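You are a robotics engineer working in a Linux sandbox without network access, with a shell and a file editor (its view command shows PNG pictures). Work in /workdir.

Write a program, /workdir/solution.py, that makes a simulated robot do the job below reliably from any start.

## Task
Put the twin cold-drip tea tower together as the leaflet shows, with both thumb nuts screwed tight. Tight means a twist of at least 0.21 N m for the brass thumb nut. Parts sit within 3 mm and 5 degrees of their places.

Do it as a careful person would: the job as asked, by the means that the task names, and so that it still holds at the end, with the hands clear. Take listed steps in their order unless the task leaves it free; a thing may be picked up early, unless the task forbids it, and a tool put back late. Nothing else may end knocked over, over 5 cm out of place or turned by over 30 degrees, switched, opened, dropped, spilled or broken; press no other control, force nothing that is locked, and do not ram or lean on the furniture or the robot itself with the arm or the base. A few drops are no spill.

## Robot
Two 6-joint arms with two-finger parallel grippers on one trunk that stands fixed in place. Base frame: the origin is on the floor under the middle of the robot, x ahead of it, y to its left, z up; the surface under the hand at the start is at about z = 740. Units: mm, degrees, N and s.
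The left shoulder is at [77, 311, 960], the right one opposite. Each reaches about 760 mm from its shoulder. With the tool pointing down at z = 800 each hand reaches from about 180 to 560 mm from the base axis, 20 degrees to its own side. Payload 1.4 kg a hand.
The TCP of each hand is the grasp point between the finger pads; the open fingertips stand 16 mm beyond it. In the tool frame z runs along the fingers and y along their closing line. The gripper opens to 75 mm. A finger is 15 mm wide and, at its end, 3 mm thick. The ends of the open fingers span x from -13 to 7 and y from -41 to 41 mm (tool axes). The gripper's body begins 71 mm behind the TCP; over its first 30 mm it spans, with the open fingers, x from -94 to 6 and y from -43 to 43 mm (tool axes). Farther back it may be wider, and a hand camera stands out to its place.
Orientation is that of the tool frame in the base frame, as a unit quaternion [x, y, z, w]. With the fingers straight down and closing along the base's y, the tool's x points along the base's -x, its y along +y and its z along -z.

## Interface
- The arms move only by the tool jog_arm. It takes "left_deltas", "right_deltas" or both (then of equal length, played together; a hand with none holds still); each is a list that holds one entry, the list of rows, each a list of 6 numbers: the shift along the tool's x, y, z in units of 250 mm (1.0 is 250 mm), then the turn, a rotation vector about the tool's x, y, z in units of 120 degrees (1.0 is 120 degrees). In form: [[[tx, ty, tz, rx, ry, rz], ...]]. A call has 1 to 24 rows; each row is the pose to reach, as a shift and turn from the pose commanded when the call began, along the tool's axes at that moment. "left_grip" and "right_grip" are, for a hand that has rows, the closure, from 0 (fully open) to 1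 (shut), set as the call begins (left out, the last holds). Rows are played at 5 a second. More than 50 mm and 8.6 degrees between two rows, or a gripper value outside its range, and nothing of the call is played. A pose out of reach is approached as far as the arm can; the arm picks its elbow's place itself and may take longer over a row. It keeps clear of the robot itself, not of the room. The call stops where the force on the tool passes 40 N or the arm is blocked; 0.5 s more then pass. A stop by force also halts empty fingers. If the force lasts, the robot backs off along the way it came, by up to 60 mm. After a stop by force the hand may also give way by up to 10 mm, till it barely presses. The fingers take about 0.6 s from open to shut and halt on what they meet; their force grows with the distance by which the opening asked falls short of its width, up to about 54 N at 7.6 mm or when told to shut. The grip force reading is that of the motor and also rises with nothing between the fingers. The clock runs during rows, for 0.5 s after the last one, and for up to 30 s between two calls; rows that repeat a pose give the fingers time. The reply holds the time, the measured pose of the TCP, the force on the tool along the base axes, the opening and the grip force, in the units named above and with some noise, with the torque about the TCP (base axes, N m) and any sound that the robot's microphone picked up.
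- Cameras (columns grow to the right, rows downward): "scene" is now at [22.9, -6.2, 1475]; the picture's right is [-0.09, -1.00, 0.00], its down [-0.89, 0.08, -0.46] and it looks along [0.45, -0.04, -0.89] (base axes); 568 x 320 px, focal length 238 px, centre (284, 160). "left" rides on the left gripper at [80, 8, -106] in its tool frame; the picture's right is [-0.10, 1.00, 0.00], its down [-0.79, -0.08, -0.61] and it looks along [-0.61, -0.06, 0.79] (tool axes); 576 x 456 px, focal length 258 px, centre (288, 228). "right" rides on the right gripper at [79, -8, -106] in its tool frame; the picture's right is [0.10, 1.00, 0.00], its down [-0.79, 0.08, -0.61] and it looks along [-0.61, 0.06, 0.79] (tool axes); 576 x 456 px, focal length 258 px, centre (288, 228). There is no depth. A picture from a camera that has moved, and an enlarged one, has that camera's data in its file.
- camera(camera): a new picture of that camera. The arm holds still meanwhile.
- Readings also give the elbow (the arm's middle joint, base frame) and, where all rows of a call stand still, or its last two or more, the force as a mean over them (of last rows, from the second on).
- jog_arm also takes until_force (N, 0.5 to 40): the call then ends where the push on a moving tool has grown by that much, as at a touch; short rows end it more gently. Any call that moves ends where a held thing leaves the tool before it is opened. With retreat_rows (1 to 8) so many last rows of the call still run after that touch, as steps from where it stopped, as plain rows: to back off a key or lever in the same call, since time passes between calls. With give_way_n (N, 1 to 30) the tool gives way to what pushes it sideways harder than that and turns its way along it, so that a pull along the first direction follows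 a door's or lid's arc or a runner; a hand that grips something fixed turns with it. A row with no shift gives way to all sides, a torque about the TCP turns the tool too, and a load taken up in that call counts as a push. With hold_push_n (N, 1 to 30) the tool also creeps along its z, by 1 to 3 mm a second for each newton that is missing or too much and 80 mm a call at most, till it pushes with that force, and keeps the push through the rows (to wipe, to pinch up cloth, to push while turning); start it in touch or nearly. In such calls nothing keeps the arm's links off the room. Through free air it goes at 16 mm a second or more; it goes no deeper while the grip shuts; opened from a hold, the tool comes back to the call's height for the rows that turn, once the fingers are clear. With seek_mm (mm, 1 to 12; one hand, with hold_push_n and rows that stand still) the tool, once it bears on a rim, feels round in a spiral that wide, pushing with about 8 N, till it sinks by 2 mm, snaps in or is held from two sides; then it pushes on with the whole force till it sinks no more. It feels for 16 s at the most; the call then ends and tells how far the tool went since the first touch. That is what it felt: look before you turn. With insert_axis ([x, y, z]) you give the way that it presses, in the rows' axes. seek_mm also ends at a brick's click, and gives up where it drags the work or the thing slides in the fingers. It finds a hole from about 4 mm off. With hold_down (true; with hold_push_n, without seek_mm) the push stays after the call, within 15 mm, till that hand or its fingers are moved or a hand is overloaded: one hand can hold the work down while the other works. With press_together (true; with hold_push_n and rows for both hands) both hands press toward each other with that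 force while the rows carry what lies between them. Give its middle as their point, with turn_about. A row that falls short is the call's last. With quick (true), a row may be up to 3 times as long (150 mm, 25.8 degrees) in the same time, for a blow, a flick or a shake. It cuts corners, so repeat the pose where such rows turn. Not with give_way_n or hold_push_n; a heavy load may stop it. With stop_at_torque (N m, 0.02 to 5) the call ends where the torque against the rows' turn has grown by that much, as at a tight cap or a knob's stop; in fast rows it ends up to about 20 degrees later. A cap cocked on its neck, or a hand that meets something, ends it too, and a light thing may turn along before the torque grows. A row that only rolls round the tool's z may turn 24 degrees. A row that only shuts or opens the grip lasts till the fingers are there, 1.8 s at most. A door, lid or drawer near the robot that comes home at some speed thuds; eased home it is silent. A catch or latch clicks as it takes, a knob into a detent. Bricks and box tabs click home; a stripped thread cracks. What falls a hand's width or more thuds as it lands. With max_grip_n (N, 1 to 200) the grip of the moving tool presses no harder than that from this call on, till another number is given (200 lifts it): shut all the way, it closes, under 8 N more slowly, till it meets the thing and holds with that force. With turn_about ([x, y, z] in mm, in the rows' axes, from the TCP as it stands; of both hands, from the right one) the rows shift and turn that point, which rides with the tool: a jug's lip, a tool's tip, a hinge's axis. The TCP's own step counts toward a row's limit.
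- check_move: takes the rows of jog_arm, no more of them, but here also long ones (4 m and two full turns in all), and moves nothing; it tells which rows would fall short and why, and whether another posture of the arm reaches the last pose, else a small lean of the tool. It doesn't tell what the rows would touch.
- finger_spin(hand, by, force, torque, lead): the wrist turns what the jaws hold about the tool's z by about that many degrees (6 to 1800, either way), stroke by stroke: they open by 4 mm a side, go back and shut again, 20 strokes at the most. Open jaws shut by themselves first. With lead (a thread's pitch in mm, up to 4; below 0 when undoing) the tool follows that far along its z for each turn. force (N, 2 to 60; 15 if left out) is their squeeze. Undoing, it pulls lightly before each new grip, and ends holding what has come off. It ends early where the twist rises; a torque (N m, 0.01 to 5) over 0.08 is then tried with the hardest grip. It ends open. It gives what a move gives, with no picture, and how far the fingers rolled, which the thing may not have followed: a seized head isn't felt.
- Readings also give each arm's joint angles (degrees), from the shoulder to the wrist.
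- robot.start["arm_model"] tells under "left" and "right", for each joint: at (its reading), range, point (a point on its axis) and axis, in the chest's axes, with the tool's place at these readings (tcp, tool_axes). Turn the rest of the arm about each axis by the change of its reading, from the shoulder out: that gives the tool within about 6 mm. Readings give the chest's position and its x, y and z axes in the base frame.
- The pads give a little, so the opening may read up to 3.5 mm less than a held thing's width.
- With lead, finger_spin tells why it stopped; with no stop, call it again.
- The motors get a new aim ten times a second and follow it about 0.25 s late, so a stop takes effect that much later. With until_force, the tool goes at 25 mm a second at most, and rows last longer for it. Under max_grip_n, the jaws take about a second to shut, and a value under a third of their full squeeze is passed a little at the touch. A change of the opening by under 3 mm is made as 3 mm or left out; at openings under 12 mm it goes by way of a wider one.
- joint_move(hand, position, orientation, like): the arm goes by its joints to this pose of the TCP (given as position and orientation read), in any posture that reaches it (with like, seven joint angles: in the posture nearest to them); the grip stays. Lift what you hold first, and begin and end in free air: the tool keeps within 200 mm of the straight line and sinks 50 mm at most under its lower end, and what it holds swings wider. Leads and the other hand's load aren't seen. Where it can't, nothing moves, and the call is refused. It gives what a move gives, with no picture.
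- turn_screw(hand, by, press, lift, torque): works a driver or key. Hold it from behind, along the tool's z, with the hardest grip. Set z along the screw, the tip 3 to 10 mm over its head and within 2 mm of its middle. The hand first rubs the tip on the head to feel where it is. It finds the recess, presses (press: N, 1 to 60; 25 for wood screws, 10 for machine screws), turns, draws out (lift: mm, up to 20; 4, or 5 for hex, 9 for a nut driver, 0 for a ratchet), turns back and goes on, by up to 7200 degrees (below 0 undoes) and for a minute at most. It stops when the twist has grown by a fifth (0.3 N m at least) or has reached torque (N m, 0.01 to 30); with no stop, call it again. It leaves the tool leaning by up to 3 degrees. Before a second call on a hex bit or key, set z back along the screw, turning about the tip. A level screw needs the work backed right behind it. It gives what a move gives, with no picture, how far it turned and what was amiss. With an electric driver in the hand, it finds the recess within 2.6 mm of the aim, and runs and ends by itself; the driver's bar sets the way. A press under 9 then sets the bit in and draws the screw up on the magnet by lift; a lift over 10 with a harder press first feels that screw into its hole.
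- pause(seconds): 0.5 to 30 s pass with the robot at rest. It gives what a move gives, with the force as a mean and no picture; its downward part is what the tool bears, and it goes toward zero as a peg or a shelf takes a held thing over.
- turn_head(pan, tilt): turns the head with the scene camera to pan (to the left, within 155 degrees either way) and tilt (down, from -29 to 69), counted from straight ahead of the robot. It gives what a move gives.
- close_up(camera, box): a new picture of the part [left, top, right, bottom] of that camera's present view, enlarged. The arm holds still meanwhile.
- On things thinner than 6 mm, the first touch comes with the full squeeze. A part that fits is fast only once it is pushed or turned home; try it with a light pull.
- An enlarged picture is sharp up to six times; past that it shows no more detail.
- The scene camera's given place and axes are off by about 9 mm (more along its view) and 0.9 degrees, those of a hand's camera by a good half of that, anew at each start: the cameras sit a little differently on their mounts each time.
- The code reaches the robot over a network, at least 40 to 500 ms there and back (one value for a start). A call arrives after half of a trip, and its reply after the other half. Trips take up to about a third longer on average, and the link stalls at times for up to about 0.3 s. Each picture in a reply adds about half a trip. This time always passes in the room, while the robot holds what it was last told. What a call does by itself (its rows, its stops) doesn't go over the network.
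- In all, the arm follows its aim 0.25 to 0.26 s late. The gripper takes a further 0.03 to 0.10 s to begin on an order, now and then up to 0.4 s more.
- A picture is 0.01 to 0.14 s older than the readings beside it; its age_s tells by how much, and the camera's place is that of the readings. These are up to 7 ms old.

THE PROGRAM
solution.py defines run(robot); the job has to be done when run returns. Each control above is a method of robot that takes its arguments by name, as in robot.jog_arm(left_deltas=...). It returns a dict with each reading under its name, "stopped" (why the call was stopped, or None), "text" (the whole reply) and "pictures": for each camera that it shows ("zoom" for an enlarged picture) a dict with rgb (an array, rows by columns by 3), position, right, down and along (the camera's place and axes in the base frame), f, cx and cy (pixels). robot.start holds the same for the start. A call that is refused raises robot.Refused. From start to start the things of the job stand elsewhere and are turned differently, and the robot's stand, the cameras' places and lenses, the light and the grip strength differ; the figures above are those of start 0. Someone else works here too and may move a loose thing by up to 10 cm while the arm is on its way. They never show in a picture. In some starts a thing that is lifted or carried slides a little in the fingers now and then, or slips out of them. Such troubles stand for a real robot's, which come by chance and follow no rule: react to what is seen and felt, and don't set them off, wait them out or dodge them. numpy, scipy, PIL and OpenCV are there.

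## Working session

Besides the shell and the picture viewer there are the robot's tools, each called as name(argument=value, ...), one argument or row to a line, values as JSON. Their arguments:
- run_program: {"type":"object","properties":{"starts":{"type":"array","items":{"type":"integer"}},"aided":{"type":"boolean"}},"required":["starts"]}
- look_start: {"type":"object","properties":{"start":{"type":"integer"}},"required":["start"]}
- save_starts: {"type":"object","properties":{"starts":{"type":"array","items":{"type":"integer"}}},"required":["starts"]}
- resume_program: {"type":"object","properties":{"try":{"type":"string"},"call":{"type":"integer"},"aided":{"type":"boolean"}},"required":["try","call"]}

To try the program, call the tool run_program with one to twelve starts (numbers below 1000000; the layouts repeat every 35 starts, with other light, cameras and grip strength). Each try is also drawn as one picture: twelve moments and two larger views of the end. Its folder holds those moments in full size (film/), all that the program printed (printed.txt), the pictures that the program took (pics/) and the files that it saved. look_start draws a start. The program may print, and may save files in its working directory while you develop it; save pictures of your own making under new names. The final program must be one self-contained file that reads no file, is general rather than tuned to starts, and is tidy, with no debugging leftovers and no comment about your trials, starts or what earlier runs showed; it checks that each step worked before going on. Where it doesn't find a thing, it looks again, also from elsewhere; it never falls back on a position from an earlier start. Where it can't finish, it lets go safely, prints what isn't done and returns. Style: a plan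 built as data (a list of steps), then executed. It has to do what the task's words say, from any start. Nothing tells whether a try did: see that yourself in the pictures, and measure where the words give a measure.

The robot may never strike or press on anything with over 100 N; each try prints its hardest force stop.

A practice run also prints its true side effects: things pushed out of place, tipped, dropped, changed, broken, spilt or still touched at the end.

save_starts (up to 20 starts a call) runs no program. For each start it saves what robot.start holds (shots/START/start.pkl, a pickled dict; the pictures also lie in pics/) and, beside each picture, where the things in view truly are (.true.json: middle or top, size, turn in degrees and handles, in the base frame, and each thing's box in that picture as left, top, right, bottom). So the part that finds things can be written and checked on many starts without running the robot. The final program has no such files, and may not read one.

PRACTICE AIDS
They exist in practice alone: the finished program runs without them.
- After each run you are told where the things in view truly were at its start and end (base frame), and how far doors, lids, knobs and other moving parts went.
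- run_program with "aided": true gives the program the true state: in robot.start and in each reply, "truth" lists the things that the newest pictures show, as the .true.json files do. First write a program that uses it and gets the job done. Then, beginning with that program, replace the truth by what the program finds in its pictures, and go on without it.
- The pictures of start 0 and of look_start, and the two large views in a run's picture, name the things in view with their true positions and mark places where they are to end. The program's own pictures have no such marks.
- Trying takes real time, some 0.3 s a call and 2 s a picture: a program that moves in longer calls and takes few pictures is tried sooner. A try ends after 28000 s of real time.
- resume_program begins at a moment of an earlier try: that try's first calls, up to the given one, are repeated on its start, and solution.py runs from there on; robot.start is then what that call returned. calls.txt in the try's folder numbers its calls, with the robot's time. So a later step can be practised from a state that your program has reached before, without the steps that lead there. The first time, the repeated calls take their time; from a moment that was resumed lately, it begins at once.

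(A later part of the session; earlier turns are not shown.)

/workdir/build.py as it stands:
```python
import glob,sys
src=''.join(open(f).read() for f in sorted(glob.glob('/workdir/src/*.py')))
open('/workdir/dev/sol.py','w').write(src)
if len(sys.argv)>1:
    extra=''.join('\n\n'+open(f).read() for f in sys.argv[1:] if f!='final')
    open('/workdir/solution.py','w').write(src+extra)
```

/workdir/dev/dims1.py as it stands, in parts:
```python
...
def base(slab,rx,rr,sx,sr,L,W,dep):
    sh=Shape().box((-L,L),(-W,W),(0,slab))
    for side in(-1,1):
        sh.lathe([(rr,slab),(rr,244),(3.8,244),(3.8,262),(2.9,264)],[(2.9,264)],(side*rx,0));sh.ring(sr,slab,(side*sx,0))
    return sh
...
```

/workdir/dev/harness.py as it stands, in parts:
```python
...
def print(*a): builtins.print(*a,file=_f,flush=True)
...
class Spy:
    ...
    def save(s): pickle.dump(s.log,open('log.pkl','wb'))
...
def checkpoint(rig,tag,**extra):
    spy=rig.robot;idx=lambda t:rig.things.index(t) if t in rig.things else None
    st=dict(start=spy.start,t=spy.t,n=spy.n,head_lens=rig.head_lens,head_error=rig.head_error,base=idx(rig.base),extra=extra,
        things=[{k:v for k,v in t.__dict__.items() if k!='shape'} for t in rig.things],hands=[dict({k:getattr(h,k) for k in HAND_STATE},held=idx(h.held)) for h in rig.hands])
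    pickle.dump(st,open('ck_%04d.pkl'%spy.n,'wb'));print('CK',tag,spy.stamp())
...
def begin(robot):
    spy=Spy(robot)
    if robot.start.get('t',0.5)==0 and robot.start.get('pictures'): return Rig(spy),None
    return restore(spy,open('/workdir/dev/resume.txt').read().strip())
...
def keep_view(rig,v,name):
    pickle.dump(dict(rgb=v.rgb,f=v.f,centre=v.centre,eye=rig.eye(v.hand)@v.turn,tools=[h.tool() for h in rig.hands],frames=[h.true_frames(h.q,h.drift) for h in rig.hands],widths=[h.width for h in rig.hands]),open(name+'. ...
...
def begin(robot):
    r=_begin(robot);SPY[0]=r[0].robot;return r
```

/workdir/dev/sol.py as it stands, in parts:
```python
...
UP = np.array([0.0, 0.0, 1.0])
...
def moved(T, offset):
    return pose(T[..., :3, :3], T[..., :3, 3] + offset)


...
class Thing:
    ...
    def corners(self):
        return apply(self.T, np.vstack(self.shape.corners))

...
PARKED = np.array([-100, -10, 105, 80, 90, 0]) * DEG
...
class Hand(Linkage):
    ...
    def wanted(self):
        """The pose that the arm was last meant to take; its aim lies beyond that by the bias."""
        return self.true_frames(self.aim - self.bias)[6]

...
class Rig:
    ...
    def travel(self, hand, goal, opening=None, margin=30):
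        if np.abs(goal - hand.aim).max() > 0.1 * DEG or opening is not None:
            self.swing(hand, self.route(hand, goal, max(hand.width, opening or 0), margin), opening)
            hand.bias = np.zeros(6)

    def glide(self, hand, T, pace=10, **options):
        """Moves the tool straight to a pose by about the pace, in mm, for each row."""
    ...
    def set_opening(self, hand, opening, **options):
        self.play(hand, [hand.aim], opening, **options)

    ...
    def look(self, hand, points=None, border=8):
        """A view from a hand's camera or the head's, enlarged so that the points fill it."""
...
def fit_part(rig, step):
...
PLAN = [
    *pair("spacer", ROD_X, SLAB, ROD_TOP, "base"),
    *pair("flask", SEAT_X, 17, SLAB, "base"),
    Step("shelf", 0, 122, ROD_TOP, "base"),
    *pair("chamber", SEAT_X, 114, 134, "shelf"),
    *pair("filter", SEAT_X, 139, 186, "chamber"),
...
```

```bash
cd /workdir; cat src/60_survey.py src/65_calibration.py src/70_grasps.py
```

```text
# ---------------------------------------------------------------------------- finding things

FIELD = (110, 900), (-760, 680)
MAP_STEP = 1.2

# Logarithms of red and of blue over green, against the table's, and how far each may stray.
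TINTS = {
    "base": (0.18, 0.19, 0.08, 0.10), "shelf": (0.38, 0.00, 0.16, 0.22), "spacer": (0.34, -0.85, 0.16, 0.45),
    "flask": (0.06, 0.08, 0.08, 0.09), "chamber": (0.85, -1.10, 0.35, 0.80), "filter": (0.17, 0.17, 0.08, 0.10),
    "tank": (-0.37, 0.47, 0.28, 0.22), "lid": (0.50, -0.13, 0.22, 0.28), "needle": (1.30, -0.25, 0.55, 0.50),
    "nut": (0.55, -1.30, 0.22, 0.75), "caddy": (0.45, -0.70, 0.20, 0.50), "rack": (0.42, -0.45, 0.14, 0.30),
    "leaflet": (0.19, 0.13, 0.08, 0.10),
}
CADDY_PLACES = ([("spacer", x, 0, 8) for x in (-90, -30, 30, 90)] + [("nut", x, 60, 80) for x in (-90, -30)]
                + [("needle", x, 60, 3) for x in (30, 90)])


def overhead(rig, xs=FIELD[0], ys=FIELD[1], zoom=3.0):
    """The head's view of a part of the table, put together from close-ups and turned to look straight down."""
    eye, size = rig.eye(None), np.array(rig.head_lens["rgb"].shape[1::-1])
    down = pose([[0, -1, 0], [-1, 0, 0], [0, 0, -1]], eye[:3, 3])
    f = (eye[2, 3] - TABLE) / MAP_STEP
    corners = np.array(list(itertools.product(xs, ys, [TABLE])))
    local = apply(inverse(down), corners)[:, :2] / MAP_STEP
    centre, extent = -local.min(0), np.ptp(local, axis=0).astype(int)
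    rays = (inverse(eye) @ down)[:3, :3] @ np.array([[1, 0, 0.5 - centre[0]], [0, 1, 0.5 - centre[1]], [0, 0, f]])
    pixels = np.clip(rig.pixels(None, corners), 0, size)
    low, high, span = pixels.min(0), pixels.max(0), np.round(size / zoom)
    starts = [np.clip(np.linspace(a, b - s, int(np.ceil((b - a - 2) / (s - 2)))) if b - a > s else [(a + b - s) / 2], 0, n - s)
              for a, b, s, n in zip(low, high, span, size)]
    rgb = np.zeros((extent[1], extent[0], 3), np.uint8)
    for corner in itertools.product(*starts):
        tile = rig.snap(None, np.r_[np.floor(corner), np.floor(corner) + span])
        lens = np.array([[tile["f"], 0, tile["cx"] - 0.5], [0, tile["f"], tile["cy"] - 0.5], [0, 0, 1]])
        cv2.warpPerspective(np.ascontiguousarray(tile["rgb"]), lens @ rays, tuple(extent), rgb,
                            cv2.INTER_LINEAR | cv2.WARP_INVERSE_MAP, cv2.BORDER_TRANSPARENT)
    return rig.view(None, rgb, f, centre, camera_pose(rig.head_lens), inverse(eye) @ down)


def clear_the_view(rig):
    """Parks both arms before anything is known about the table, high above whatever stands on it."""
    for hand in rig.hands:
        lifted = hand.q - np.array([0, 22, 0, 0, 0, 0]) * DEG
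        rig.swing(hand, [lifted, np.r_[min(lifted[0], -35 * DEG), lifted[1:]], PARKED], FULL_WIDTH)
    rig.turn_head(-5, 59)


def resting_poses(kind, toppled):
    """The ways in which a thing may rest on the table with its middle over the origin."""
    shape = SHAPES[kind]
    if kind in BULKY:
        turns = spin(2, np.arange(*BULKY[kind], 3) * DEG)
    elif toppled:
        tilts = {"tank": (55, 72, 90), "chamber": (55, 72, 90), "filter": (100,), "needle": (85,), "nut": (90,)}.get(kind, (90,))
        turns = [spin(2, a * DEG) @ spin(1, tilt * DEG) for tilt in tilts for a in range(0, 360, 12)]
        turns += [spin(1, np.pi)] * (kind in ("lid", "flask", "tank", "chamber"))
    else:
        turns = [np.eye(4)]
    lift = 9 if kind == "shelf" else 0
    return [moved(T, np.r_[-apply(T, shape.centre())[:2], TABLE + lift - apply(T, np.vstack(shape.corners))[:, 2].min()]) for T in turns]


def scan(rig, view, kind, poses, region):
    """Tries the poses all over a region of the table; gives those that look most like the thing, best first."""
    shape, camera, others = SHAPES[kind], rig.eye(view.hand) @ view.turn, planes_of(rig.things)
    back, big = inverse(camera), kind in BULKY
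    step = 8 if big else 3.5
    spots = np.stack(np.meshgrid(np.arange(*region[0], step), np.arange(*region[1], step), 0), -1).reshape(-1, 3)
    ground = apply(back, spots[::max(1, len(spots) // 1500)] + TABLE * UP)
    ground = ground[view.visible(camera, ground, others)]
    if len(ground) < 20:
        return []
    wanted = view.table_tint(view.project(ground)) + TINTS[kind][:2]

    def likeness(local):
        return 1 / (1 + (((view.tints(view.project(local)) - wanted) / TINTS[kind][2:]) ** 2).sum(-1) ** 2)

    middles = apply(back, spots + apply(poses[0], shape.core()).mean(0))
    near = np.array([(0, 0, 0), (1, 0, 0), (-1, 0, 0), (0, 1, 0), (0, -1, 0)]) * (25 if big else 9)
    keep = view.inside(view.project(middles), -15) & (np.max([likeness(middles + d) for d in near], 0) > 0.5)
    keep[keep] = np.any([view.visible(camera, middles[keep] + d, others) for d in near[1:]], 0)
    spots, found = spots[keep], []
    if not keep.any():
        return []
    offsets = (spots @ camera[:3, :3]).astype(np.float32)[:, None]
    cell_size = (0.3 if big else 0.16) * np.median(np.linalg.norm(ground, axis=1))
    cells = np.floor(spots[:, :2] / cell_size) @ (1, 1000)
    colours = np.array([likeness(apply(back @ T, shape.core()[:16]).astype(np.float32) + offsets).mean(1) for T in poses])
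    ranked = sorted(((colours[k, cells == cell].max(), k, cell) for k in range(len(poses)) for cell in np.unique(cells)), reverse=True)
    for best, k, cell in ranked[:400]:
        if best < 0.3:
            break
        members = np.flatnonzero((cells == cell) & (colours[k] > 0.55 * best))
        middle = spots[members].mean(0)
        T = moved(poses[k], middle)
        points, normals, _, scale = view.outline(camera, shape, T, others[:0], 14 if big else 7)
        if len(points) >= 10:
            local = apply(back @ T, points).astype(np.float32) + offsets[members] - (middle @ camera[:3, :3]).astype(np.float32)
            blur = min((0, 1.2, 2.5, 5), key=lambda b: abs(b - 0.4 * step * scale))
            scores = view.match(view.project(local), normals, blur) * (0.4 + 0.6 * colours[k, members])
            for _ in range(2):
                at = spots[members[scores.argmax()]]
                found.append((scores.max(), moved(poses[k], at)))
                scores[np.linalg.norm(spots[members] - at, axis=1) < 30] = 0
    return sorted(found, key=lambda entry: -entry[0])


def overlaps(thing, others):
    inner = np.c_[apply(thing.T, thing.shape.core()), np.ones(len(thing.shape.core()))]
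    return any(((other.planes() @ inner.T).max(1).min(0) < -1).mean() > 0.1
               or other.kind == thing.kind and np.linalg.norm(other.centre() - thing.centre()) < 25 for other in others)


def find(rig, view, kind, count, region=FIELD, toppled=False, calibrated=True):
    """Adds up to count things of a kind that the view shows and that are not known yet."""
    poses = resting_poses(kind, False) + (resting_poses(kind, True) if toppled else [])
    fitted, tried = [], []
    for score, T in scan(rig, view, kind, poses, region):
        thing = Thing(SHAPES[kind], T, kind)
        if len(tried) >= 4 * count + 2 or score < 0.3:
            break
        if sum(np.linalg.norm(thing.centre() - centre) < 30 for centre in tried) < 3 and not overlaps(thing, rig.things):
            tried.append(thing.centre())
            fit = Fit(rig, 5, calibrated)
            sighting = fit.spot(view, thing, least=0.5)
            fit.commit()
            if sighting.used:
                fitted.append((sighting.quality + score, thing))
    added = []
    for _, thing in sorted(fitted, key=lambda entry: -entry[0]):
        if len(added) < count and not overlaps(thing, rig.things):
            added.append(thing)
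            rig.things.append(thing)
    return added


# ---------------------------------------------------------------------------- calibration

UNSURVEYED = Thing(Shape().box(*FIELD, (TABLE, TABLE + 100)), np.eye(4))


def viewpoints(rig, hand, target, distances, margin, count=2500):
    """Postures with room around them from which a hand's camera has the target just above the fingers."""
    forward = unit(rig.random.normal(size=(count, 3)))
    forward[:, 2] = -np.abs(forward[:, 2])
    right = unit(np.cross(forward, rig.random.normal(size=(count, 3))))
    places = target - forward * rig.random.uniform(*distances, (count, 1))
    cameras = pose(np.stack([right, np.cross(forward, right), forward], -1), places) @ spin(0, -12 * DEG)
    q = hand.angles_for(cameras @ inverse(hand.mount @ hand.eye_error))
    q = q[leeway(q) > 6]
    return q[rig.room(hand, q, hand.width, rig.obstacles(hand), hand.load(), margin) >= margin - 0.1]


def tour(q, count, start):
    """Some of the postures that differ most from each other, in a short order."""
    chosen = [q[np.linalg.norm(q - q.mean(0), axis=1).argmax()]]
    while len(chosen) < count:
        chosen.append(q[np.linalg.norm((q[:, None] - chosen) / q.std(0) ** 0.5, axis=2).min(1).argmax()])
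    for _ in range(count):
        start = chosen.pop(np.abs(chosen - start).max(1).argmin())
        yield start


def calibrate(rig, survey):
    """Finds the errors of the joints and of the three cameras from many views of the tower's base."""
    base, fit = rig.base, Fit(rig, calibrated=False, base_reach=25)
    fit.spot(survey, base)
    for hand in rig.hands:
        postures = viewpoints(rig, hand, apply(base.T, (0, 0, 90)), (240, 450), 50, 9000)
        if len(postures) < 12:
            raise Trouble(f"the {hand.name} hand cannot look at the base")
        seen = 0
        for q in tour(postures, 9, hand.aim):
            rig.travel(hand, q, margin=45)
            seen += fit.spot(rig.look(hand, base.corners(), 45), base, least=0.45).used
        rig.travel(hand, PARKED, margin=45)
        if seen < 6:
            raise Trouble(f"the {hand.name} hand's camera could not be calibrated")
    fit.polish()
    fit.adopt()
    fit.commit()
    return fit


# ---------------------------------------------------------------------------- choosing grasps

class Manner(NamedTuple):
    """How a kind of part is handled."""
    holds: tuple      # (height of the grasp point on the part, width there), best first
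    depth: float      # how far beyond the TCP the grasp point lies on the fingers
    lift: float       # how far the part is raised straight up from where it rests
    play: float       # how far off its lower end may be as it enters


MANNERS = {
    "spacer": Manner(((86, 24), (72, 24)), 0, 50, 1.2),
    "flask": Manner(((72, 42), (42, 58)), 2, 40, 0.9),
    "shelf": Manner(((9, 56), (14, 56)), 6, 40, 0.7),
    "chamber": Manner(((60, 46), (46, 46)), 0, 45, 1.5),
    "filter": Manner(((61, 13),), 5, 40, 0.8),
    "nut": Manner(((13.5, 30),), 6, 40, 0.6),
    "tank": Manner(((76, 56), (58, 56)), 0, 45, 1.5),
    "lid": Manner(((18.5, 57),), 6, 40, 0.9),
    "needle": Manner(((90.5, 18),), 6, 95, 1.0),
}
SHELF_HOLDS = (-121, -60, -30, 0, 30, 50, 65, 80)
HOVER, STANDOFF = 5.0, 70.0


class Grasp(NamedTuple):
    hand: Hand
    width: float
    opening: float
    pick: np.ndarray      # the tool's pose on the part, in the part's frame
    back: np.ndarray      # the direction from which the hand comes
    place: np.ndarray     # the tool's pose in the frame of the part's seat


def holds_on(kind, height, pitch):
    """Tool poses on a part with the fingers closing across it, leaning by the pitch."""
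    if kind == "shelf":
        sides = np.array([spin(2, a) @ shift(x, 0, 0) for x in SHELF_HOLDS for a in (0, np.pi)])
    else:
        sides = spin(2, np.arange(0, 360, 15) * DEG)
    return sides @ shift(0, 0, height) @ spin(1, np.pi - pitch) @ shift(0, 0, -MANNERS[kind].depth)


def ease(rig, hand, tools, stops, obstacles):
    """How comfortably the hand works around each tool pose; not above zero where it cannot.

    A stop is an offset from the poses, the opening there, and the least room that it needs."""
    score, stances = np.full(len(tools), 12.0), [hand.angles_for(moved(tools, offset)) for offset, _, _ in stops]
    for q in stances:
        score = np.minimum(score, leeway(q) - 2)
    for q, (_, opening, least) in zip(stances, stops):
        alive = np.flatnonzero(score > 0)
        room = rig.room(hand, q[alive], opening, obstacles, enough=14) - least
        score[alive] = np.minimum(score[alive], room if least > 0 else np.where(room > 0, 12, room))
    return score


def ease_of_leaving(rig, hand, tools, opening, obstacles):
    """Ease of the free hand's way to or from the tool poses, along its fingers or from above, and that way."""
    ways = np.array([-tools[:, :3, 2], 0 * tools[:, :3, 2] + UP])
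    scores = np.array([ease(rig, hand, tools, [(share * STANDOFF * way + 4 * UP, opening, 2) for share in (0.25, 0.6, 1)], obstacles)
                       for way in ways]) - [[0], [0.5]]
    return scores.max(0), ways[scores.argmax(0), np.arange(len(tools))]


def ease_of_visit(rig, hand, tools, rise, width, opening, obstacles):
    """Ease of taking or leaving a part at the tool poses and of carrying it over the rise, and the free hand's way."""
    stops = [(0 * UP, opening, -1), (7 * UP, opening, 2)] + [(z * UP, width, 2) for z in np.linspace(rise, 0, int(rise / 35) + 1, False)]
    score, ways = ease(rig, hand, tools, stops, obstacles), np.zeros((len(tools), 3))
    alive = np.flatnonzero(score > 0)
    if len(alive):
        leaving, ways[alive] = ease_of_leaving(rig, hand, tools[alive], opening, obstacles)
        score[alive] = np.minimum(score[alive], leaving)
    return score, ways


def level_frame(part):
    """The part's pose, turned about its axis, if it is round and lies, so that its y is level."""
    if part.kind in BULKY or standing(part.T):
        return part.T
    return part.T @ spin(2, np.arctan2(part.T[2, 1], part.T[2, 0]))


def grasps(rig, part, target, depth):
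    """The ways to take a part where it is and to lower it by the depth onto the target, best first."""
    manner, found, flat = MANNERS[part.kind], [], part.kind == "shelf"
    part.T, around = level_frame(part), [thing for thing in rig.things if thing is not part]
    pitches = range(-40, 65, 4) if flat else range(-50, 100, 10) if standing(part.T) else range(-170, 190, 10)
    for hand, (rank, (height, width)), pitch in itertools.product(rig.hands, enumerate(manner.holds), pitches):
        holds, opening = holds_on(part.kind, height, pitch * DEG), min(FULL_WIDTH, width + 20)
        body, extra = apply(holds, hand.body.skin(15)), np.zeros(len(hand.body.skin(15)))
        holds = holds[clearance(body, extra, [Thing(part.shape, np.eye(4))], 30) > 6]
        takes = holds[np.abs((part.T @ holds)[:, 2, 1]) < 0.26]
        if not len(takes):
            continue
        picks, backs = ease_of_visit(rig, hand, part.T @ takes, manner.lift, width, opening, around)
        if picks.max() <= 0:
            continue
        places, _ = ease_of_visit(rig, hand, target @ holds, depth + HOVER + 13, width, min(opening, width + 12), around)
        if part.kind == "nut":
            places = np.min([np.interp(np.arange(len(holds)) - k, np.arange(len(holds)), places, period=len(holds)) for k in range(7)], 0)
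        starts, ends, worst = hand.angles_for(part.T @ takes), hand.angles_for(target @ holds), np.minimum.outer(picks, places)
        pairs = 2 * worst + 0.3 * np.add.outer(picks, places) - 2 * rank - 3 * (pitch < 0) - abs(pitch - 35) / 30
        pairs -= np.nan_to_num(np.abs(starts[:, None] - ends).max(2) + 1.5 * np.abs(ends[:, 4] - np.pi / 2))
        if flat:
            pairs -= 0.12 * np.abs(holds[:, 0, 3])
            worst[np.linalg.norm(inverse(takes)[:, None, :3, 3] - inverse(holds)[:, :3, 3], axis=2) > 1] = 0
        if worst.max() > 0:
            i, j = np.unravel_index(np.where(worst > 0, pairs, -np.inf).argmax(), pairs.shape)
            found.append((pairs[i, j], Grasp(hand, width, opening, takes[i], backs[i], holds[j])))
    return sorted(found, key=lambda entry: -entry[0])
```

```bash
cd /workdir; cat src/80_skills.py src/90_plan.py; cat dev/harness.py dev/x4.py dev/x7.py dev/x8.py; ls dev
```

```text
# ---------------------------------------------------------------------------- taking and seating parts

def watch(fit, hand, things, points):
    """Takes a picture of the points and fits to it those of the things that it shows."""
    view = fit.rig.look(hand, points, 12)
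    return view, {thing: fit.spot(view, thing, least=0.4) for thing in things}


def confirm(rig, hand, part):
    """Measures a resting part from close by."""
    fit = Fit(rig, 3)
    seen = [watch(fit, eye, [part], part.corners())[1][part] for eye in (hand, None)]
    TRACE(fit, "confirm")
    if not seen[0].used:
        raise Trouble(f"the {part.kind} is not where it was")
    fit.polish(1)
    fit.commit()


def squared(grip, kind):
    """A grip as the flat fingers leave it: the part's axis lies midway between them."""
    axis = grip[:3, 2] * (1, 0, 1)
    turn = turn_onto(grip[:3, 1], np.array([0, np.sign(grip[1, 1]), 0])) if kind == "shelf" else turn_onto(grip[:3, 2], axis)
    grip = pose(turn) @ grip
    return moved(grip, (0, -grip[1, 3], 0))


def take(rig, part, grasp):
    hand = grasp.hand
    rig.travel(rig.other(hand), PARKED)
    rig.travel(hand, hand.angles_for(moved(part.T @ grasp.pick, STANDOFF * grasp.back + 4 * UP)), grasp.opening)
    confirm(rig, hand, part)
    T = part.T @ grasp.pick
    rig.glide(hand, moved(T, 35 * grasp.back + 3 * UP), 15)
    rig.settle(hand, moved(T, 22 * grasp.back + 2 * UP), grasp.back, 1.3)
    rig.glide(hand, T, 5)
    NOTE("at grasp", twist_of(inverse(T) @ hand.tool()))
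    rig.set_opening(hand, 0)
    NOTE("shut", twist_of(inverse(T) @ hand.tool()), hand.width)
    if not grasp.width - 5 < hand.width < grasp.width + 3:
        rig.set_opening(hand, grasp.opening)
        rig.glide(hand, moved(T, STANDOFF * grasp.back + 4 * UP))
        raise Trouble(f"the fingers missed the {part.kind}")
    part.T = part.T @ grasp.pick @ inverse(grasp.place)
    hand.held, hand.grip, part.seat = part, squared(inverse(hand.tool()) @ part.T, part.kind), None
    hand.bias = hand.aim - hand.q
    rig.glide(hand, moved(hand.wanted(), MANNERS[part.kind].lift * UP), 8)


def host_of(rig, step):
    seat = np.array([step.x, 0, step.z])
    return min((t for t in rig.tower() if t.kind == step.host), key=lambda t: np.linalg.norm(t.seat[:3, 3] - seat))


def seat_of(rig, step):
    """Where the step's part is to sit, given where the part that it enters has come to be."""
    host = host_of(rig, step)
    mouth = np.array([step.x, 0, step.entry])
    off = apply(host.T @ inverse(host.seat), mouth) - apply(rig.base.T, mouth)
    return moved(rig.base.T @ shift(step.x, 0, step.z), off * (1, 1, 0))


def key_points(kind):
    """The points of a part that have to be in line as it enters."""
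    if kind == "shelf":
        return np.array([(-ROD_X, 0, 0), (ROD_X, 0, 0), (0, 60, 0)])
    return np.array([(0, 0, 0), (0, 0, 50)])


def sight(rig, hand, step):
    """Measures the held part against the tower. Gives its seat in the arm's own reckoning."""
    part, host = hand.held, host_of(rig, step)
    below = apply(rig.base.T, np.array([step.x, 0, step.entry - 20]) + 45 * np.vstack([np.eye(3), -np.eye(3)]))
    views = [rig.look(eye, np.vstack([part.corners(), below])) for eye in (hand, None)]
    for reach in (2, 6):
        fit, view = Fit(rig, reach), views[0]
        held = [fit.spot(v, part, least=0.45).used for v in views]
        for v in views:
            fit.spot_tower(v, {host} - {rig.base}, least=0.4)
        for v in views * (host is not rig.base):
            fit.spot(v, host, least=0.4)
        fit.polish(1)
        TRACE(fit, "sight")
        if any(held):
            NOTE("doubt", [fit.doubt(fit.place(part, view), p, fit.anchor(host)) for p in key_points(part.kind)],
                 "grip change", twist_of(fit.pose(fit.anchor(part)) @ inverse(hand.grip)), "base", twist_of(inverse(rig.base.T) @ fit.pose(fit.anchor(rig.base))))
            fit.commit()
            return hand.tool() @ inverse(fit.pose(fit.tool(hand, view))) @ seat_of(rig, step)
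    raise Trouble(f"the {part.kind} cannot be made out over the tower")


def line_up(rig, hand, step):
    """Brings the held part to hover right over its seat, and gives that seat."""
    points, play = key_points(step.kind), MANNERS[step.kind].play
    seat = sight(rig, hand, step)
    for _ in range(3):
        hover = moved(seat, (step.entry - step.z + HOVER) * UP)
        rig.settle(hand, hover @ inverse(hand.grip), UP, 0.8 * play, apply(hand.grip, points))
        seat = sight(rig, hand, step)
        misses = apply(hand.held.T, points) - apply(seat, points)
        NOTE("misses", misses - (step.entry - step.z + HOVER) * UP)
        if np.linalg.norm(misses[:2, :2], axis=1).max() < 1.3 * play:
            break
    return seat


def height_over(hand, seat):
    """How far the held part's highest entering point is above its seat."""
    points = key_points(hand.held.kind)[:2]
    return (apply(hand.held.T, points) - apply(seat, points))[:, 2].max()


def wiggle(rig, hand, T, radius):
    """Circles about a pose, wider and then narrower again."""
    rows = np.arange(1, 23)
    reach = radius * np.sin(np.minimum(rows / 21, 1) * np.pi) ** 0.7
    offsets = np.c_[np.cos(rows * 0.9), np.sin(rows * 0.9), 0 * rows] * np.nan_to_num(reach)[:, None]
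    rig.play(hand, hand.angles_for(moved(T, offsets)) + hand.bias)


def lower(rig, hand, seat, start, end, pace):
    """Lowers the held part from one height over its seat toward another, wiggling it where it hangs. True if it follows."""
    T = moved(seat, end * UP) @ inverse(hand.grip)
    rig.glide(hand, T, pace)
    for radius in (2.5, 4, 6, None):
        NOTE("lower", end, height_over(hand, seat), twist_of(inverse(seat) @ hand.held.T), rig.robot.log[-1][2][hand.name + "_contact_force"])
        if height_over(hand, seat) < start:
            return True
        if radius:
            wiggle(rig, hand, T, radius)
    return False


def insert(rig, hand, step):
    """Lines the held part up, enters it and carries it down to its seat."""
    depth = step.entry - step.z
    for _ in range(4):
        seat = line_up(rig, hand, step)
        if lower(rig, hand, seat, max(depth - 3, 1.5), max(depth - 12, -7), 2.5):
            break
        rig.glide(hand, moved(seat, (depth + HOVER + 5) * UP) @ inverse(hand.grip), 5)
    else:
        raise Trouble(f"the {step.kind} does not enter")
    if depth > 5:
        for end in np.linspace(depth - 10, -8, int(depth / 50) + 2)[1:]:
            if not lower(rig, hand, seat, end + 11 if end > 0 else 3, end, 6) and height_over(hand, seat) > 7:
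                raise Trouble(f"the {step.kind} sticks on its way down")
    return seat


def let_go(rig, hand):
    """Opens the fingers on a part that rests, and draws the hand back the way that has most room."""
    part = hand.held
    opening = min(FULL_WIDTH, hand.width + 14)
    hand.bias = np.zeros(6)
    rig.play(hand, [hand.q, hand.q])
    rig.set_opening(hand, opening)
    hand.held = None
    _, ways = ease_of_leaving(rig, hand, hand.tool()[None], opening, [t for t in rig.things if t is not part])
    rig.glide(hand, moved(hand.tool(), STANDOFF * ways[0] + 4 * UP), 9)


def seated(rig, hand, part):
    """Whether the cameras show a part in its seat."""
    fit = Fit(rig, 4)
    looks = [watch(fit, eye, [rig.base, part], part.corners())[1][part] for eye in (hand, None)]
    fit.polish(1)
    TRACE(fit, "seated")
    fit.commit()
    off = inverse(rig.base.T @ part.seat) @ part.T
    NOTE("seated", twist_of(off))
    return any(s.used for s in looks) and np.linalg.norm(off[:3, 3]) < 2.7 and angle_between(off[:3, 2], UP) < 3 * DEG


def fit_part(rig, step):
    options = []
    for part in [t for t in rig.things if t.kind == step.kind and t.seat is None]:
        options += [(score, part, grasp) for score, grasp in grasps(rig, part, seat_of(rig, step), step.entry - step.z)[:1]]
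    if not options:
        raise Trouble(f"no {step.kind} can be taken")
    score, part, grasp = max(options, key=lambda option: option[0])
    hand = grasp.hand
    NOTE("grasp", hand.name, score, part.T[:3, 3], twist_of(grasp.place))
    take(rig, part, grasp)
    rig.travel(hand, hand.angles_for(moved(seat_of(rig, step), (step.entry - step.z + HOVER + 10) * UP) @ inverse(hand.grip)))
    insert(rig, hand, step)
    let_go(rig, hand)
    part.seat = shift(step.x, 0, step.z)
    part.T = seat_of(rig, step)
    if not seated(rig, hand, part):
        NOTE("NOT SEATED")


# ---------------------------------------------------------------------------- the plan

class Step(NamedTuple):
    kind: str
    x: float          # where the part sits along the base
    z: float          # the height of its lower end over the table when it is seated
    entry: float      # the height at which its lower end first meets the tower
    host: str         # the kind of part that it enters


def pair(kind, x, z, entry, host):
    return [Step(kind, side * x, z, entry, host) for side in SIDES]


PLAN = [
    *pair("spacer", ROD_X, SLAB, ROD_TOP, "base"),
    *pair("flask", SEAT_X, 17, SLAB, "base"),
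    Step("shelf", 0, 122, ROD_TOP, "base"),
    *pair("chamber", SEAT_X, 114, 134, "shelf"),
    *pair("filter", SEAT_X, 139, 186, "chamber"),
    *pair("spacer", ROD_X, 134, ROD_TOP, "base"),
    Step("shelf", 0, 234, ROD_TOP, "base"),
    *pair("nut", ROD_X, 246, ROD_TOP, "base"),
    *pair("tank", SEAT_X, 226, 246, "shelf"),
    *pair("lid", SEAT_X, 311.5, 318, "tank"),
    *pair("needle", SEAT_X, 253.5, 330.5, "lid"),
]
import pickle,time,os,builtins,sys,traceback,glob
sys.path[:0]=['/workdir/dev','/workdir']
import viz
np.set_printoptions(precision=2,suppress=True,linewidth=200)
_f=open('out.txt','w');T0=time.time();cv2.setNumThreads(1)
def print(*a): builtins.print(*a,file=_f,flush=True)
def tw(T): return twist_of(T)/[1,1,1,DEG,DEG,DEG]
class Spy:
    def __init__(s,robot): s.r=robot;s.start=robot.start;s.Refused=robot.Refused;s.log=[('start',{},s.strip(robot.start))];s.n=0;s.t=robot.start.get('t',0);s.truth=robot.start.get('truth',[]);s.pic=None
    def strip(s,r):
        d=dict(r); d['pictures']={k:{a:b for a,b in v.items() if a!='rgb'} for k,v in r.get('pictures',{}).items()}; return d
    def __getattr__(s,name):
        def f(**kw):
            s.n+=1;r=getattr(s.r,name)(**kw);s.log.append((name,kw,s.strip(r)));s.t=r.get('t',s.t)
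            if r.get('truth'): s.truth=r['truth']
            if r.get('stopped'): print('   STOP',s.n,name,r['stopped'])
            return r
        return f
    def save(s): pickle.dump(s.log,open('log.pkl','wb'))
    def stamp(s): return '[#%d t%.0f real%.0f]'%(s.n,s.t,time.time()-T0)
HAND_STATE='q bias aim drift width in_step trunk offsets flex eye_error grip'.split()
def checkpoint(rig,tag,**extra):
    spy=rig.robot;idx=lambda t:rig.things.index(t) if t in rig.things else None
    st=dict(start=spy.start,t=spy.t,n=spy.n,head_lens=rig.head_lens,head_error=rig.head_error,base=idx(rig.base),extra=extra,
        things=[{k:v for k,v in t.__dict__.items() if k!='shape'} for t in rig.things],hands=[dict({k:getattr(h,k) for k in HAND_STATE},held=idx(h.held)) for h in rig.hands])
    pickle.dump(st,open('ck_%04d.pkl'%spy.n,'wb'));print('CK',tag,spy.stamp())
def restore(spy,path):
    st=pickle.load(open(path,'rb'));spy.start=st['start'];spy.n=st['n'];rig=Rig(spy);rig.head_lens,rig.head_error=st['head_lens'],st['head_error']
    for d in st['things']:
        t=Thing(SHAPES[d['kind']],d['T'],d['kind']);t.__dict__.update(d);rig.things.append(t)
    rig.base=rig.things[st['base']];rig.base.seat=np.eye(4)
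    for h,d in zip(rig.hands,st['hands']): h.__dict__.update(d);h.held=None if d['held'] is None else rig.things[d['held']]
    return rig,st['extra']
def begin(robot):
    spy=Spy(robot)
    if robot.start.get('t',0.5)==0 and robot.start.get('pictures'): return Rig(spy),None
    return restore(spy,open('/workdir/dev/resume.txt').read().strip())
def shots(fit,name,k=1,W=1800):
    views=list(dict.fromkeys(s.view for s in fit.sightings))
    if views: viz.sheet([viz.label(viz.overlay(fit,[s for s in fit.sightings if s.view is v],k),' '.join('%.2f'%s.quality for s in fit.sightings if s.view is v)) for v in views],name,W)
def keep_view(rig,v,name):
    pickle.dump(dict(rgb=v.rgb,f=v.f,centre=v.centre,eye=rig.eye(v.hand)@v.turn,tools=[h.tool() for h in rig.hands],frames=[h.true_frames(h.q,h.drift) for h in rig.hands],widths=[h.width for h in rig.hands]),open(name+'.pkl','wb'))
KEEP=True;NT=[0];SPY=[None]
def fmt(a):
    if isinstance(a,np.ndarray) and a.shape==(6,): a=a/[1,1,1,DEG,DEG,DEG]
    if isinstance(a,(list,tuple,np.ndarray)) and len(a) and not isinstance(a[0],str): return str(np.round(np.array(a,float),2).tolist()).replace(', ',' ')
    return '%.2f'%a if isinstance(a,float) else str(a)
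def NOTE(*a): print('  #%d'%SPY[0].n,*map(fmt,a))
def TRACE(fit,name):
    views=list(dict.fromkeys(s.view for s in fit.tried))
    NOTE(name,' | '.join(' '.join('%s:%.2f/%d'%(s.kind[:2],s.quality,s.count) for s in fit.tried if s.view is v) for v in views))
    os.makedirs('v',exist_ok=True)
    if KEEP: pickle.dump([dict(rgb=v.rgb,f=v.f,centre=v.centre,blockers=v.blockers,hand=v.hand and v.hand.name,eye=fit.pose(fit.camera(v)),things=[(t.kind,fit.pose(fit.place(t,v)) if t in fit.anchors else t.T,t in fit.anchors) for t in fit.rig.things]) for v in views],open('v/%04d_%s.pkl'%(SPY[0].n,name),'wb'))
    viz.sheet([viz.overlay(fit,[s for s in fit.tried if s.view is v],1) for v in views],'v/%04d_%s.jpg'%(SPY[0].n,name),1800)
_spot=Fit.spot
def spot(self,view,thing,**k):
    s=_spot(self,view,thing,**k);s.kind=thing.kind;self.__dict__.setdefault('tried',[]).append(s);return s
Fit.spot=spot
_st=Fit.spot_tower
def spot_tower(self,view,*a,**k):
    s=_st(self,view,*a,**k);s.kind='TW';self.__dict__.setdefault('tried',[]).append(s);return s
Fit.spot_tower=spot_tower
_begin=begin
def begin(robot):
    r=_begin(robot);SPY[0]=r[0].robot;return r
def survey0(rig):
    clear_the_view(rig);v=overhead(rig)
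    for k in('leaflet','base'): a=find(rig,v,k,1,calibrated=False)
    rig.base=a[0];rig.base.seat=np.eye(4);rig.fences=[UNSURVEYED]
    fit=calibrate(rig,v);print([round(float(s.quality),2) for s in fit.sightings])
    rig.things=[rig.base];v=overhead(rig);rig.fences=[]
    for k,n in(('leaflet',1),('caddy',1),('rack',1),('shelf',2),('tank',2),('chamber',2),('lid',2),('filter',2),('flask',2)):
        a=find(rig,v,k,n,toppled=k in('tank','chamber'))
        if k=='caddy' and a: rig.things+=[Thing(SHAPES[k],a[0].T@shift(*p),k) for k,*p in CADDY_PLACES]
    print(len(rig.things));checkpoint(rig,'surveyed',step=0)
def run(robot):
    rig,extra=begin(robot);spy=rig.robot
    try:
        if extra is None: survey0(rig)
        for k in range((extra or {}).get('step',0),LAST):
            print('STEP',k,PLAN[k]);fit_part(rig,PLAN[k]);checkpoint(rig,'done %d'%k,step=k+1)
    except Exception: print(traceback.format_exc())
    finally: spy.save()
LAST=12
def run(robot):
    rig,extra=begin(robot);spy=rig.robot
    try:
        hand=rig.hands[0];nut=hand.held;step=PLAN[13];seat=extra['seat'];B=rig.base.T@shift(step.x,0,step.z)
        def log(tag):
            r=[l[2] for l in spy.log if 'left_contact_force' in l[2]][-1];N=inverse(seat)@hand.tool()@inverse(hold0)
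            NOTE(tag,N[:3,3],np.degrees(N[:2,2]),np.degrees(heading(N)),r['left_contact_force'],r['left_moment'],r['left_width'],r['left_finger_force'],r['text'][r['text'].find('head pan'):].split('\n')[1:])
        def measure():
            fit=Fit(rig,3);v=rig.look(hand,apply(seat,np.array([(0,0,0)])+40*np.vstack([np.eye(3),-np.eye(3)])));fit.spot_tower(v,{nut});fit.spot(v,nut,least=.3);fit.polish(1);TRACE(fit,'nut');fit.commit()
            N=inverse(B)@nut.T;NOTE('   seen',N[:3,3],np.degrees(N[:2,2]));return N[2,3]
        # lag test with the idle hand
        o=rig.hands[1];q0=o.aim.copy()
        for j,v in ((0,4),(1,-3),(2,-4),(3,-7),(4,7),(5,7)):
            rig.play(o,q0+np.outer(np.arange(1,7),np.eye(6)[j])*v*DEG);e1=(o.aim-o.q)/DEG;rig.call('pause',seconds=1);e2=(o.aim-o.q)/DEG;NOTE('lag',j,v*5,e1[j],e2[j]);rig.swing(o,[q0])
        rig.set_opening(hand,46);hand.held=None;nut.seat=shift(step.x,0,step.z);nut.T=B@shift(0,0,7)
        hold0=shift(0,0,13.5)@spin(1,np.pi-50*DEG)@shift(0,0,-6);A=np.arange(0,360,5)
        sc=ease(rig,hand,seat@spin(2,A*DEG)@hold0,[(0*UP,46,0),(8*UP,46,2)],[t for t in rig.things if t is not nut]);NOTE(A[sc>4])
        a=A[sc>4];a=np.where(a<a.max()-180,a+360,a) if np.ptp(a)>200 else a;mid=(a.max()+a.min())/2;a0,a1=mid+55,mid-55
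        at=lambda a,z:hand.angles_for(seat@pose(at=np.outer(z+0*a,UP))@spin(2,a*DEG)@hold0)
        hand.bias=np.zeros(6);rig.glide(hand,moved(hand.wanted(),25*UP));rig.travel(hand,at(np.array([a0]),32)[0]);z=7
        rig.glide(hand,seat@shift(0,0,z)@spin(2,a0*DEG)@hold0,6)
        for k in range(25):
            log('start');rig.set_opening(hand,0,max_grip_n=12);log('shut')
            share=np.r_[np.linspace(0,1,21)[1:],1];rig.play(hand,at(a0+(a1-a0)*share,z-.38*share));log('turned')
            rig.set_opening(hand,46);rig.play(hand,at(a1+(a0-a1)*share,z-.38))
            z=measure()
            if z<.9: break
        checkpoint(rig,'nearly',seat=seat,hold0=hold0,a0=a0,a1=a1,z=z)
    except Exception: print(traceback.format_exc())
    finally: spy.save()
def run(robot):
    rig,extra=begin(robot);spy=rig.robot
    try:
        hand=rig.hands[0];step=PLAN[13];nut=[t for t in rig.tower() if t.kind=='nut'][0];seat,hold0,a0,a1=(extra[k] for k in('seat','hold0','a0','a1'));B=rig.base.T@shift(step.x,0,step.z)
        def measure():
            fit=Fit(rig,3,base_reach=3);fit.spot_tower(rig.look(None,rig.base.corners()));v=rig.look(hand,apply(seat,np.array([(0,0,0)])+40*np.vstack([np.eye(3),-np.eye(3)])));fit.spot_tower(v,{nut});fit.spot(v,nut,least=.3);fit.polish(1);TRACE(fit,'nut')
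            d=twist_of(inverse(rig.base.T)@fit.pose(fit.anchor(rig.base)));N=inverse(B)@fit.pose(fit.anchor(nut));NOTE('   seen',N[:3,3],'base',d)
        at=lambda a,z:hand.angles_for(seat@pose(at=np.outer(z+0*a,UP))@spin(2,a*DEG)@hold0)
        for g in (12,12,12,12,18,25,35,54):
            rig.set_opening(hand,0,max_grip_n=g);M=[];F=[];G=[];Hh=[];W=[]
            for a in np.linspace(a0,a1,9)[:-1]:
                r=rig.play(hand,at(a+(a1-a0)/8*np.array([.33,.67,1]),.3));M.append(r['left_moment'][2]);F.append(np.hypot(*r['left_contact_force'][:2]));G.append(r['left_finger_force']);W.append(r['left_width'])
                Hh.append(np.degrees(twist_of(hand.forward(hand.q)@inverse(hand.forward(hand.aim)))[5]))
                t=r['text'][r['text'].find('head pan'):].split('\n')[1:]
                if t or 'sound' in r['text'] or 'hear' in r['text']: NOTE(r['text'])
            NOTE('grip',g,'M',M,'lag',Hh);NOTE('    F',F,'G',G,'W',W)
            share=np.r_[np.linspace(0,1,21)[1:],1];rig.set_opening(hand,46);rig.play(hand,at(a1+(a0-a1)*share,.3));measure()
            checkpoint(rig,'g',**extra)
    except Exception: print(traceback.format_exc())
    finally: spy.save()
__pycache__
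align.py
ck17.pkl
data.py
dims.py
dims1.py
dims2.py
dims3.py
e1.py
e2.py
e3.py
e4.py
e5.py
e6.py
ed.py
fit1.py
fit2.py
fit3.py
fit4.py
fric.py
g1.py
harness.py
kin.py
lag.py
maps.py
mont.py
off.py
r6.py
rect.py
resume.txt
rig0.py
sfm.py
show.py
sol.py
stiff.py
t_find.py
t_lock.py
t_plan.py
t_stroke.py
t_vp.py
viz.py
x1.py
x2.py
x3.py
x4.py
x5.py
x6.py
x7.py
x8.py
```

```bash
cd /workdir; cat dev/off.py dev/t_plan.py dev/viz.py dev/show.py dev/ed.py tr.py; ls runs; ls runs/025_start17 | head -30; cat runs/025_start17/out.txt | head -20
```

```text
# offline rig from a checkpoint
import sys,pickle,time;sys.path[:0]=['/workdir/dev','/workdir']
from sol import *
np.set_printoptions(precision=1,suppress=True,linewidth=170)
def rig_of(path):
    st=pickle.load(open(path,'rb'))
    class R: start=st['start']
    rig=Rig(R);rig.head_lens,rig.head_error=st['head_lens'],st['head_error']
    for d in st['things']:
        t=Thing(SHAPES[d['kind']],d['T'],d['kind']);t.__dict__.update(d);rig.things.append(t)
    rig.base=rig.things[st['base']]
    for h,d in zip(rig.hands,st['hands']): h.__dict__.update(d);h.held=None if d['held'] is None else rig.things[d['held']]
    return rig
import sys,pickle,time;sys.path[:0]=['/workdir/dev','/workdir']
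from sol import *
from tr import truth
np.set_printoptions(precision=1,suppress=True,linewidth=170)
def world(s):
    st=pickle.load(open(f'/workdir/shots/{s}/start.pkl','rb'))
    class R: start=st
    rig=Rig(R);out=[]
    for t in truth(s):
        k=t['name'].split()[-1]
        if k=='needle': continue
        if t['tilt']==0 or k=='shelf': out.append(Thing(SHAPES[k],shift(*t['centre'][:2],t['centre'][2]-t['size'][2]/2)@spin(2,t['yaw']*DEG),k))
    sp=[t for t in out if t.kind=='spacer'];C=pose(sp[0].T[:3,:3],np.mean([t.T[:3,3] for t in sp],0)-8*UP)
    out+=[Thing(SHAPES['caddy'],C,'caddy')]+[Thing(SHAPES[k],C@shift(*p),k) for k,*p in CADDY_PLACES if k!='spacer']
    rig.things=out;rig.base=[t for t in out if t.kind=='base'][0];rig.base.seat=np.eye(4)
    for h in rig.hands: h.q=h.aim=PARKED
    return rig
def pitch(T): return np.degrees(np.arctan2(-T[2,0],-T[2,2]))
if __name__=='__main__':
  for s in map(int,sys.argv[1:]):
    rig=world(s);o=[];t0=time.time()
    for st in PLAN:
        c=[t for t in rig.things if t.kind==st.kind and t.seat is None];seat=shift(st.x,0,st.z);T=rig.base.T@seat
        if not c: p=Thing(SHAPES[st.kind],shift(380,-380 if st.kind!='shelf' else 300,740 if st.kind!='shelf' else 752)@spin(2,np.pi/2),st.kind);keep=rig.things;rig.things=rig.tower();g=grasps(rig,p,T,st.entry-st.z);rig.things=keep+[p]
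        else: p=c[0];g=grasps(rig,p,T,st.entry-st.z)
        o.append(st.kind[:2]+(':%s%d%s/%.0f'%(g[0][1].hand.name[0],round(pitch(g[0][1].place)),'@%d'%round(abs(g[0][1].place[0,3]),-1) if st.kind=='shelf' else '',g[0][0]) if g else ':XXXX'));p.T=T;p.seat=seat
    print(s,rig.base.T[:2,3],round(heading(rig.base.T)/DEG),' '.join(o),'%.0fs'%(time.time()-t0),flush=True)
import numpy as np,cv2
def overlay(adj,sightings,k=2,gain=1.0,crop=False):
    v=sightings[0].view
    I=cv2.resize(np.clip(255*(v.rgb/255.)**.8*gain,0,255).astype(np.uint8),None,fx=k,fy=k,interpolation=cv2.INTER_CUBIC);allp=[]
    for s in sightings:
        if s.points is None or not len(s.points): continue
        px=adj.project(s)[0];allp.append(px)
        ok=np.abs(((s.targets-px)*s.normals).sum(1))<max(1,s.tolerance) if s.used and len(s.targets)==len(px) else np.zeros(len(px),bool)
        for p,o,c in zip((px+.5)*k-.5,ok,s.clear if s.used and len(s.clear)==len(px) else ok):
            cv2.circle(I,(int(p[0]*16),int(p[1]*16)),14,(0,255,0) if o and c>.4 else (255,0,255),-1,cv2.LINE_AA,4)
    if crop and allp:
        P=np.vstack(allp)*k;lo=np.maximum(P.min(0)-25,0).astype(int);hi=(P.max(0)+25).astype(int);I=I[lo[1]:hi[1],lo[0]:hi[0]]
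    return np.ascontiguousarray(I)
def label(I,t):
    cv2.putText(I,t,(3,13),0,.45,(0,0,0),3);cv2.putText(I,t,(3,13),0,.45,(255,255,0),1);return I
def sheet(ims,f='/tmp/a.png',W=1800):
    rows=[[]];w=0
    for i in ims:
        if w+i.shape[1]>W and rows[-1]: rows.append([]);w=0
        rows[-1].append(i);w+=i.shape[1]+3
    R=[np.hstack([np.pad(i,((0,max(j.shape[0] for j in r)-i.shape[0]+3),(0,3),(0,0))) for i in r]) for r in rows];w=max(r.shape[1] for r in R)
    cv2.imwrite(f,np.vstack([np.pad(r,((0,0),(0,w-r.shape[1]),(0,0))) for r in R])[:,:,::-1])
import sys,cv2,numpy as np,os
sys.path[:0]=['/workdir/dev'];import viz
if os.path.exists('/tmp/a.png'): os.remove('/tmp/a.png')
k=float(sys.argv[1]);ims=[]
for f in sys.argv[2:]:
    f,*c=f.split(':');I=cv2.imread(f)[:,:,::-1]
    if c: x0,y0,x1,y1=map(int,c[0].split(','));I=I[y0:y1,x0:x1]
    I=(255*(I/255.)**(.65 if f.endswith('png') else 1)).astype(np.uint8)
    ims.append(viz.label(np.ascontiguousarray(cv2.resize(I,None,fx=k,fy=k,interpolation=cv2.INTER_CUBIC if k>1 else cv2.INTER_AREA)),os.path.basename(f)))
viz.sheet(ims,'/tmp/a.png',1800)
def sub(p,*pairs):
    p='/workdir/src/'+p if '/' not in p else p;s=open(p).read()
    for a,b in zip(pairs[::2],pairs[1::2]):
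        assert s.count(a)==1,(p,a,s.count(a));s=s.replace(a,b)
    open(p,'w').write(s)
import json,glob,pickle
def truth(s):
    out=[]
    for c in('scene','right','left'):
        for t in json.load(open(f'/workdir/shots/{s}/pics/000_{c}.true.json'))['things']:
            if not any(o['name']==t['name'] and o['centre']==t['centre'] for o in out): out.append(t)
    return out
if __name__=='__main__':
  for s in range(35):
    T=truth(s); st=pickle.load(open(f'/workdir/shots/{s}/start.pkl','rb'))
    print('---',s,len(T),st['chest position'],st['head pan, tilt'],st['left_position'],st['right_position'])
    d={}
    for t in T: d.setdefault(t['name'],[]).append(t)
    print('  '+' | '.join(n.split()[-1]+' '+' '.join('(%d,%d,%d;%d%s)'%(*t['centre'],t['yaw'],(' TILT%d'%t['tilt'] if t['tilt'] else '')) for t in L) for n,L in d.items() if 'spacer' not in n))
001_start0
004_start0
005_start11
005_start17
005_start9
006_start11
007_start11
007_start3
008_start11
008_start9
009_start11
010_start0
010_start3
011_start13
011_start21
011_start24
011_start27
011_start39
011_start41
011_start45
011_start5
011_start55
011_start58
011_start61
011_start8
012_start0
012_start11
013_start11
013_start3
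014_start11
015_start17
016_start17
017_start17
018_start17
019_start17
020_start17
021_start17
022_start17
023_start17
024_start17
025_start17
calls.txt
ck_0630.pkl
ck_0643.pkl
ck_0656.pkl
ck_0669.pkl
ck_0682.pkl
ck_0695.pkl
ck_0708.pkl
ck_0721.pkl
film
film.png
log.pkl
out.txt
pics
printed.txt
solution.py
v
  #626 grip 12 M [0.05 0.06 0.14 0.2 0.09 0.04 0.16 0.06] lag [0.65 0.45 0.66 0.8 0.86 0.78 0.28 0.41]
  #626     F [3.44 3.5 6.85 8.05 2.95 2.06 6.87 4.3] G [12.7 13.3 12.3 12.6 13.1 11.5 12.2 12.0] W [29.4 29.4 29.4 29.4 29.4 29.4 29.4 29.4]
  #630 nut TW:0.76/725 | TW:0.79/90 nu:0.82/118
  #630    seen [-0.25 -0.29 0.38] base [0.06 -1.12 0.0 0.0 0.0 0.07]
CK g [#630 t1211 real750]
  #639 grip 12 M [0.14 0.06 0.14 0.02 0.1 0.08 0.13 0.13] lag [0.86 0.81 0.39 0.31 0.81 0.37 0.46 0.94]
  #639     F [5.56 3.92 6.37 3.86 3.91 3.61 5.36 4.1] G [11.6 11.2 11.2 11.6 12.1 11.9 11.7 11.5] W [28.7 28.7 28.7 28.7 28.7 28.7 28.7 28.7]
  #643 nut TW:0.76/726 | TW:0.78/88 nu:0.77/124
  #643    seen [-0.62 -0.49 0.05] base [-0.44 -0.73 0.0 0.0 0.0 0.14]
CK g [#643 t1229 real804]
  #652 grip 12 M [0.14 0.13 0.15 0.14 0.21 0.2 0.11 0.16] lag [1.01 0.98 0.91 0.58 0.98 0.83 0.91 0.96]
  #652     F [4.58 3.5 2.52 4.69 1.21 1.41 3.55 6.18] G [10.0 7.7 10.8 6.7 13.3 10.6 7.2 15.8] W [29.4 29.0 29.7 29.0 29.0 29.4 29.0 29.4]
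  #656 nut TW:0.76/725 | TW:0.83/90 nu:0.80/125
  #656    seen [0.24 -0.22 -0.1] base [0.15 -0.62 0.0 0.0 0.0 0.06]
CK g [#656 t1248 real847]
  #665 grip 12 M [0.15 0.14 0.13 0.13 0.12 0.1 0.1 0.15] lag [1.29 1.12 0.77 1.11 0.54 0.74 0.84 0.85]
  #665     F [3.94 2.26 5.42 0.76 2.06 4.43 1.17 5.47] G [15.3 12.5 8.3 13.2 9.4 12.1 11.1 11.9] W [28.7 29.4 29.0 29.7 29.0 29.4 29.0 29.4]
  #669 nut TW:0.76/726 | TW:0.79/90 nu:0.82/126
  #669    seen [0.41 -0.12 -0.03] base [0.19 -0.72 0.0 0.0 0.0 0.08]
CK g [#669 t1266 real888]
```

View /workdir/start0/pics/000_scene.png

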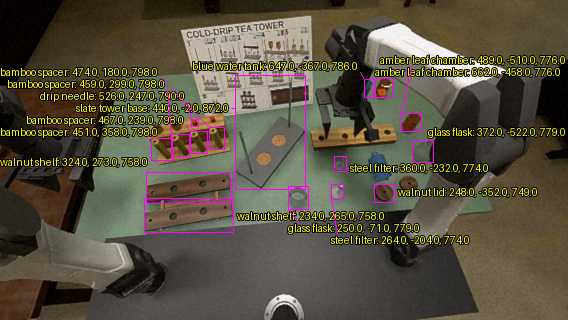

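```bash
cd /workdir; cat > dev/x9.py <<'E'
def run(robot):
    rig,extra=begin(robot);spy=rig.robot
    try:
        k0=extra.get('step',14)
        if 'step' not in extra:
            hand=rig.hands[0];rig.set_opening(hand,46,max_grip_n=200);rig.glide(hand,moved(hand.wanted(),50*UP))
        for k in range(k0,20):
            print('STEP',k,PLAN[k])
            try: fit_part(rig,PLAN[k])
            except Trouble as e:
                print('TROUBLE',e)
                if any(h.held for h in rig.hands): break
            checkpoint(rig,'done %d'%k,step=k+1)
        for h in rig.hands: rig.travel(h,PARKED)
        keep_view(rig,rig.look(None,rig.base.corners(),60),'end')
    except Exception: print(traceback.format_exc())
    finally: spy.save()
E
echo /workdir/runs/025_start17/ck_0721.pkl > dev/resume.txt; python3 build.py dev/harness.py dev/x9.py
```

```text
(no output)
```

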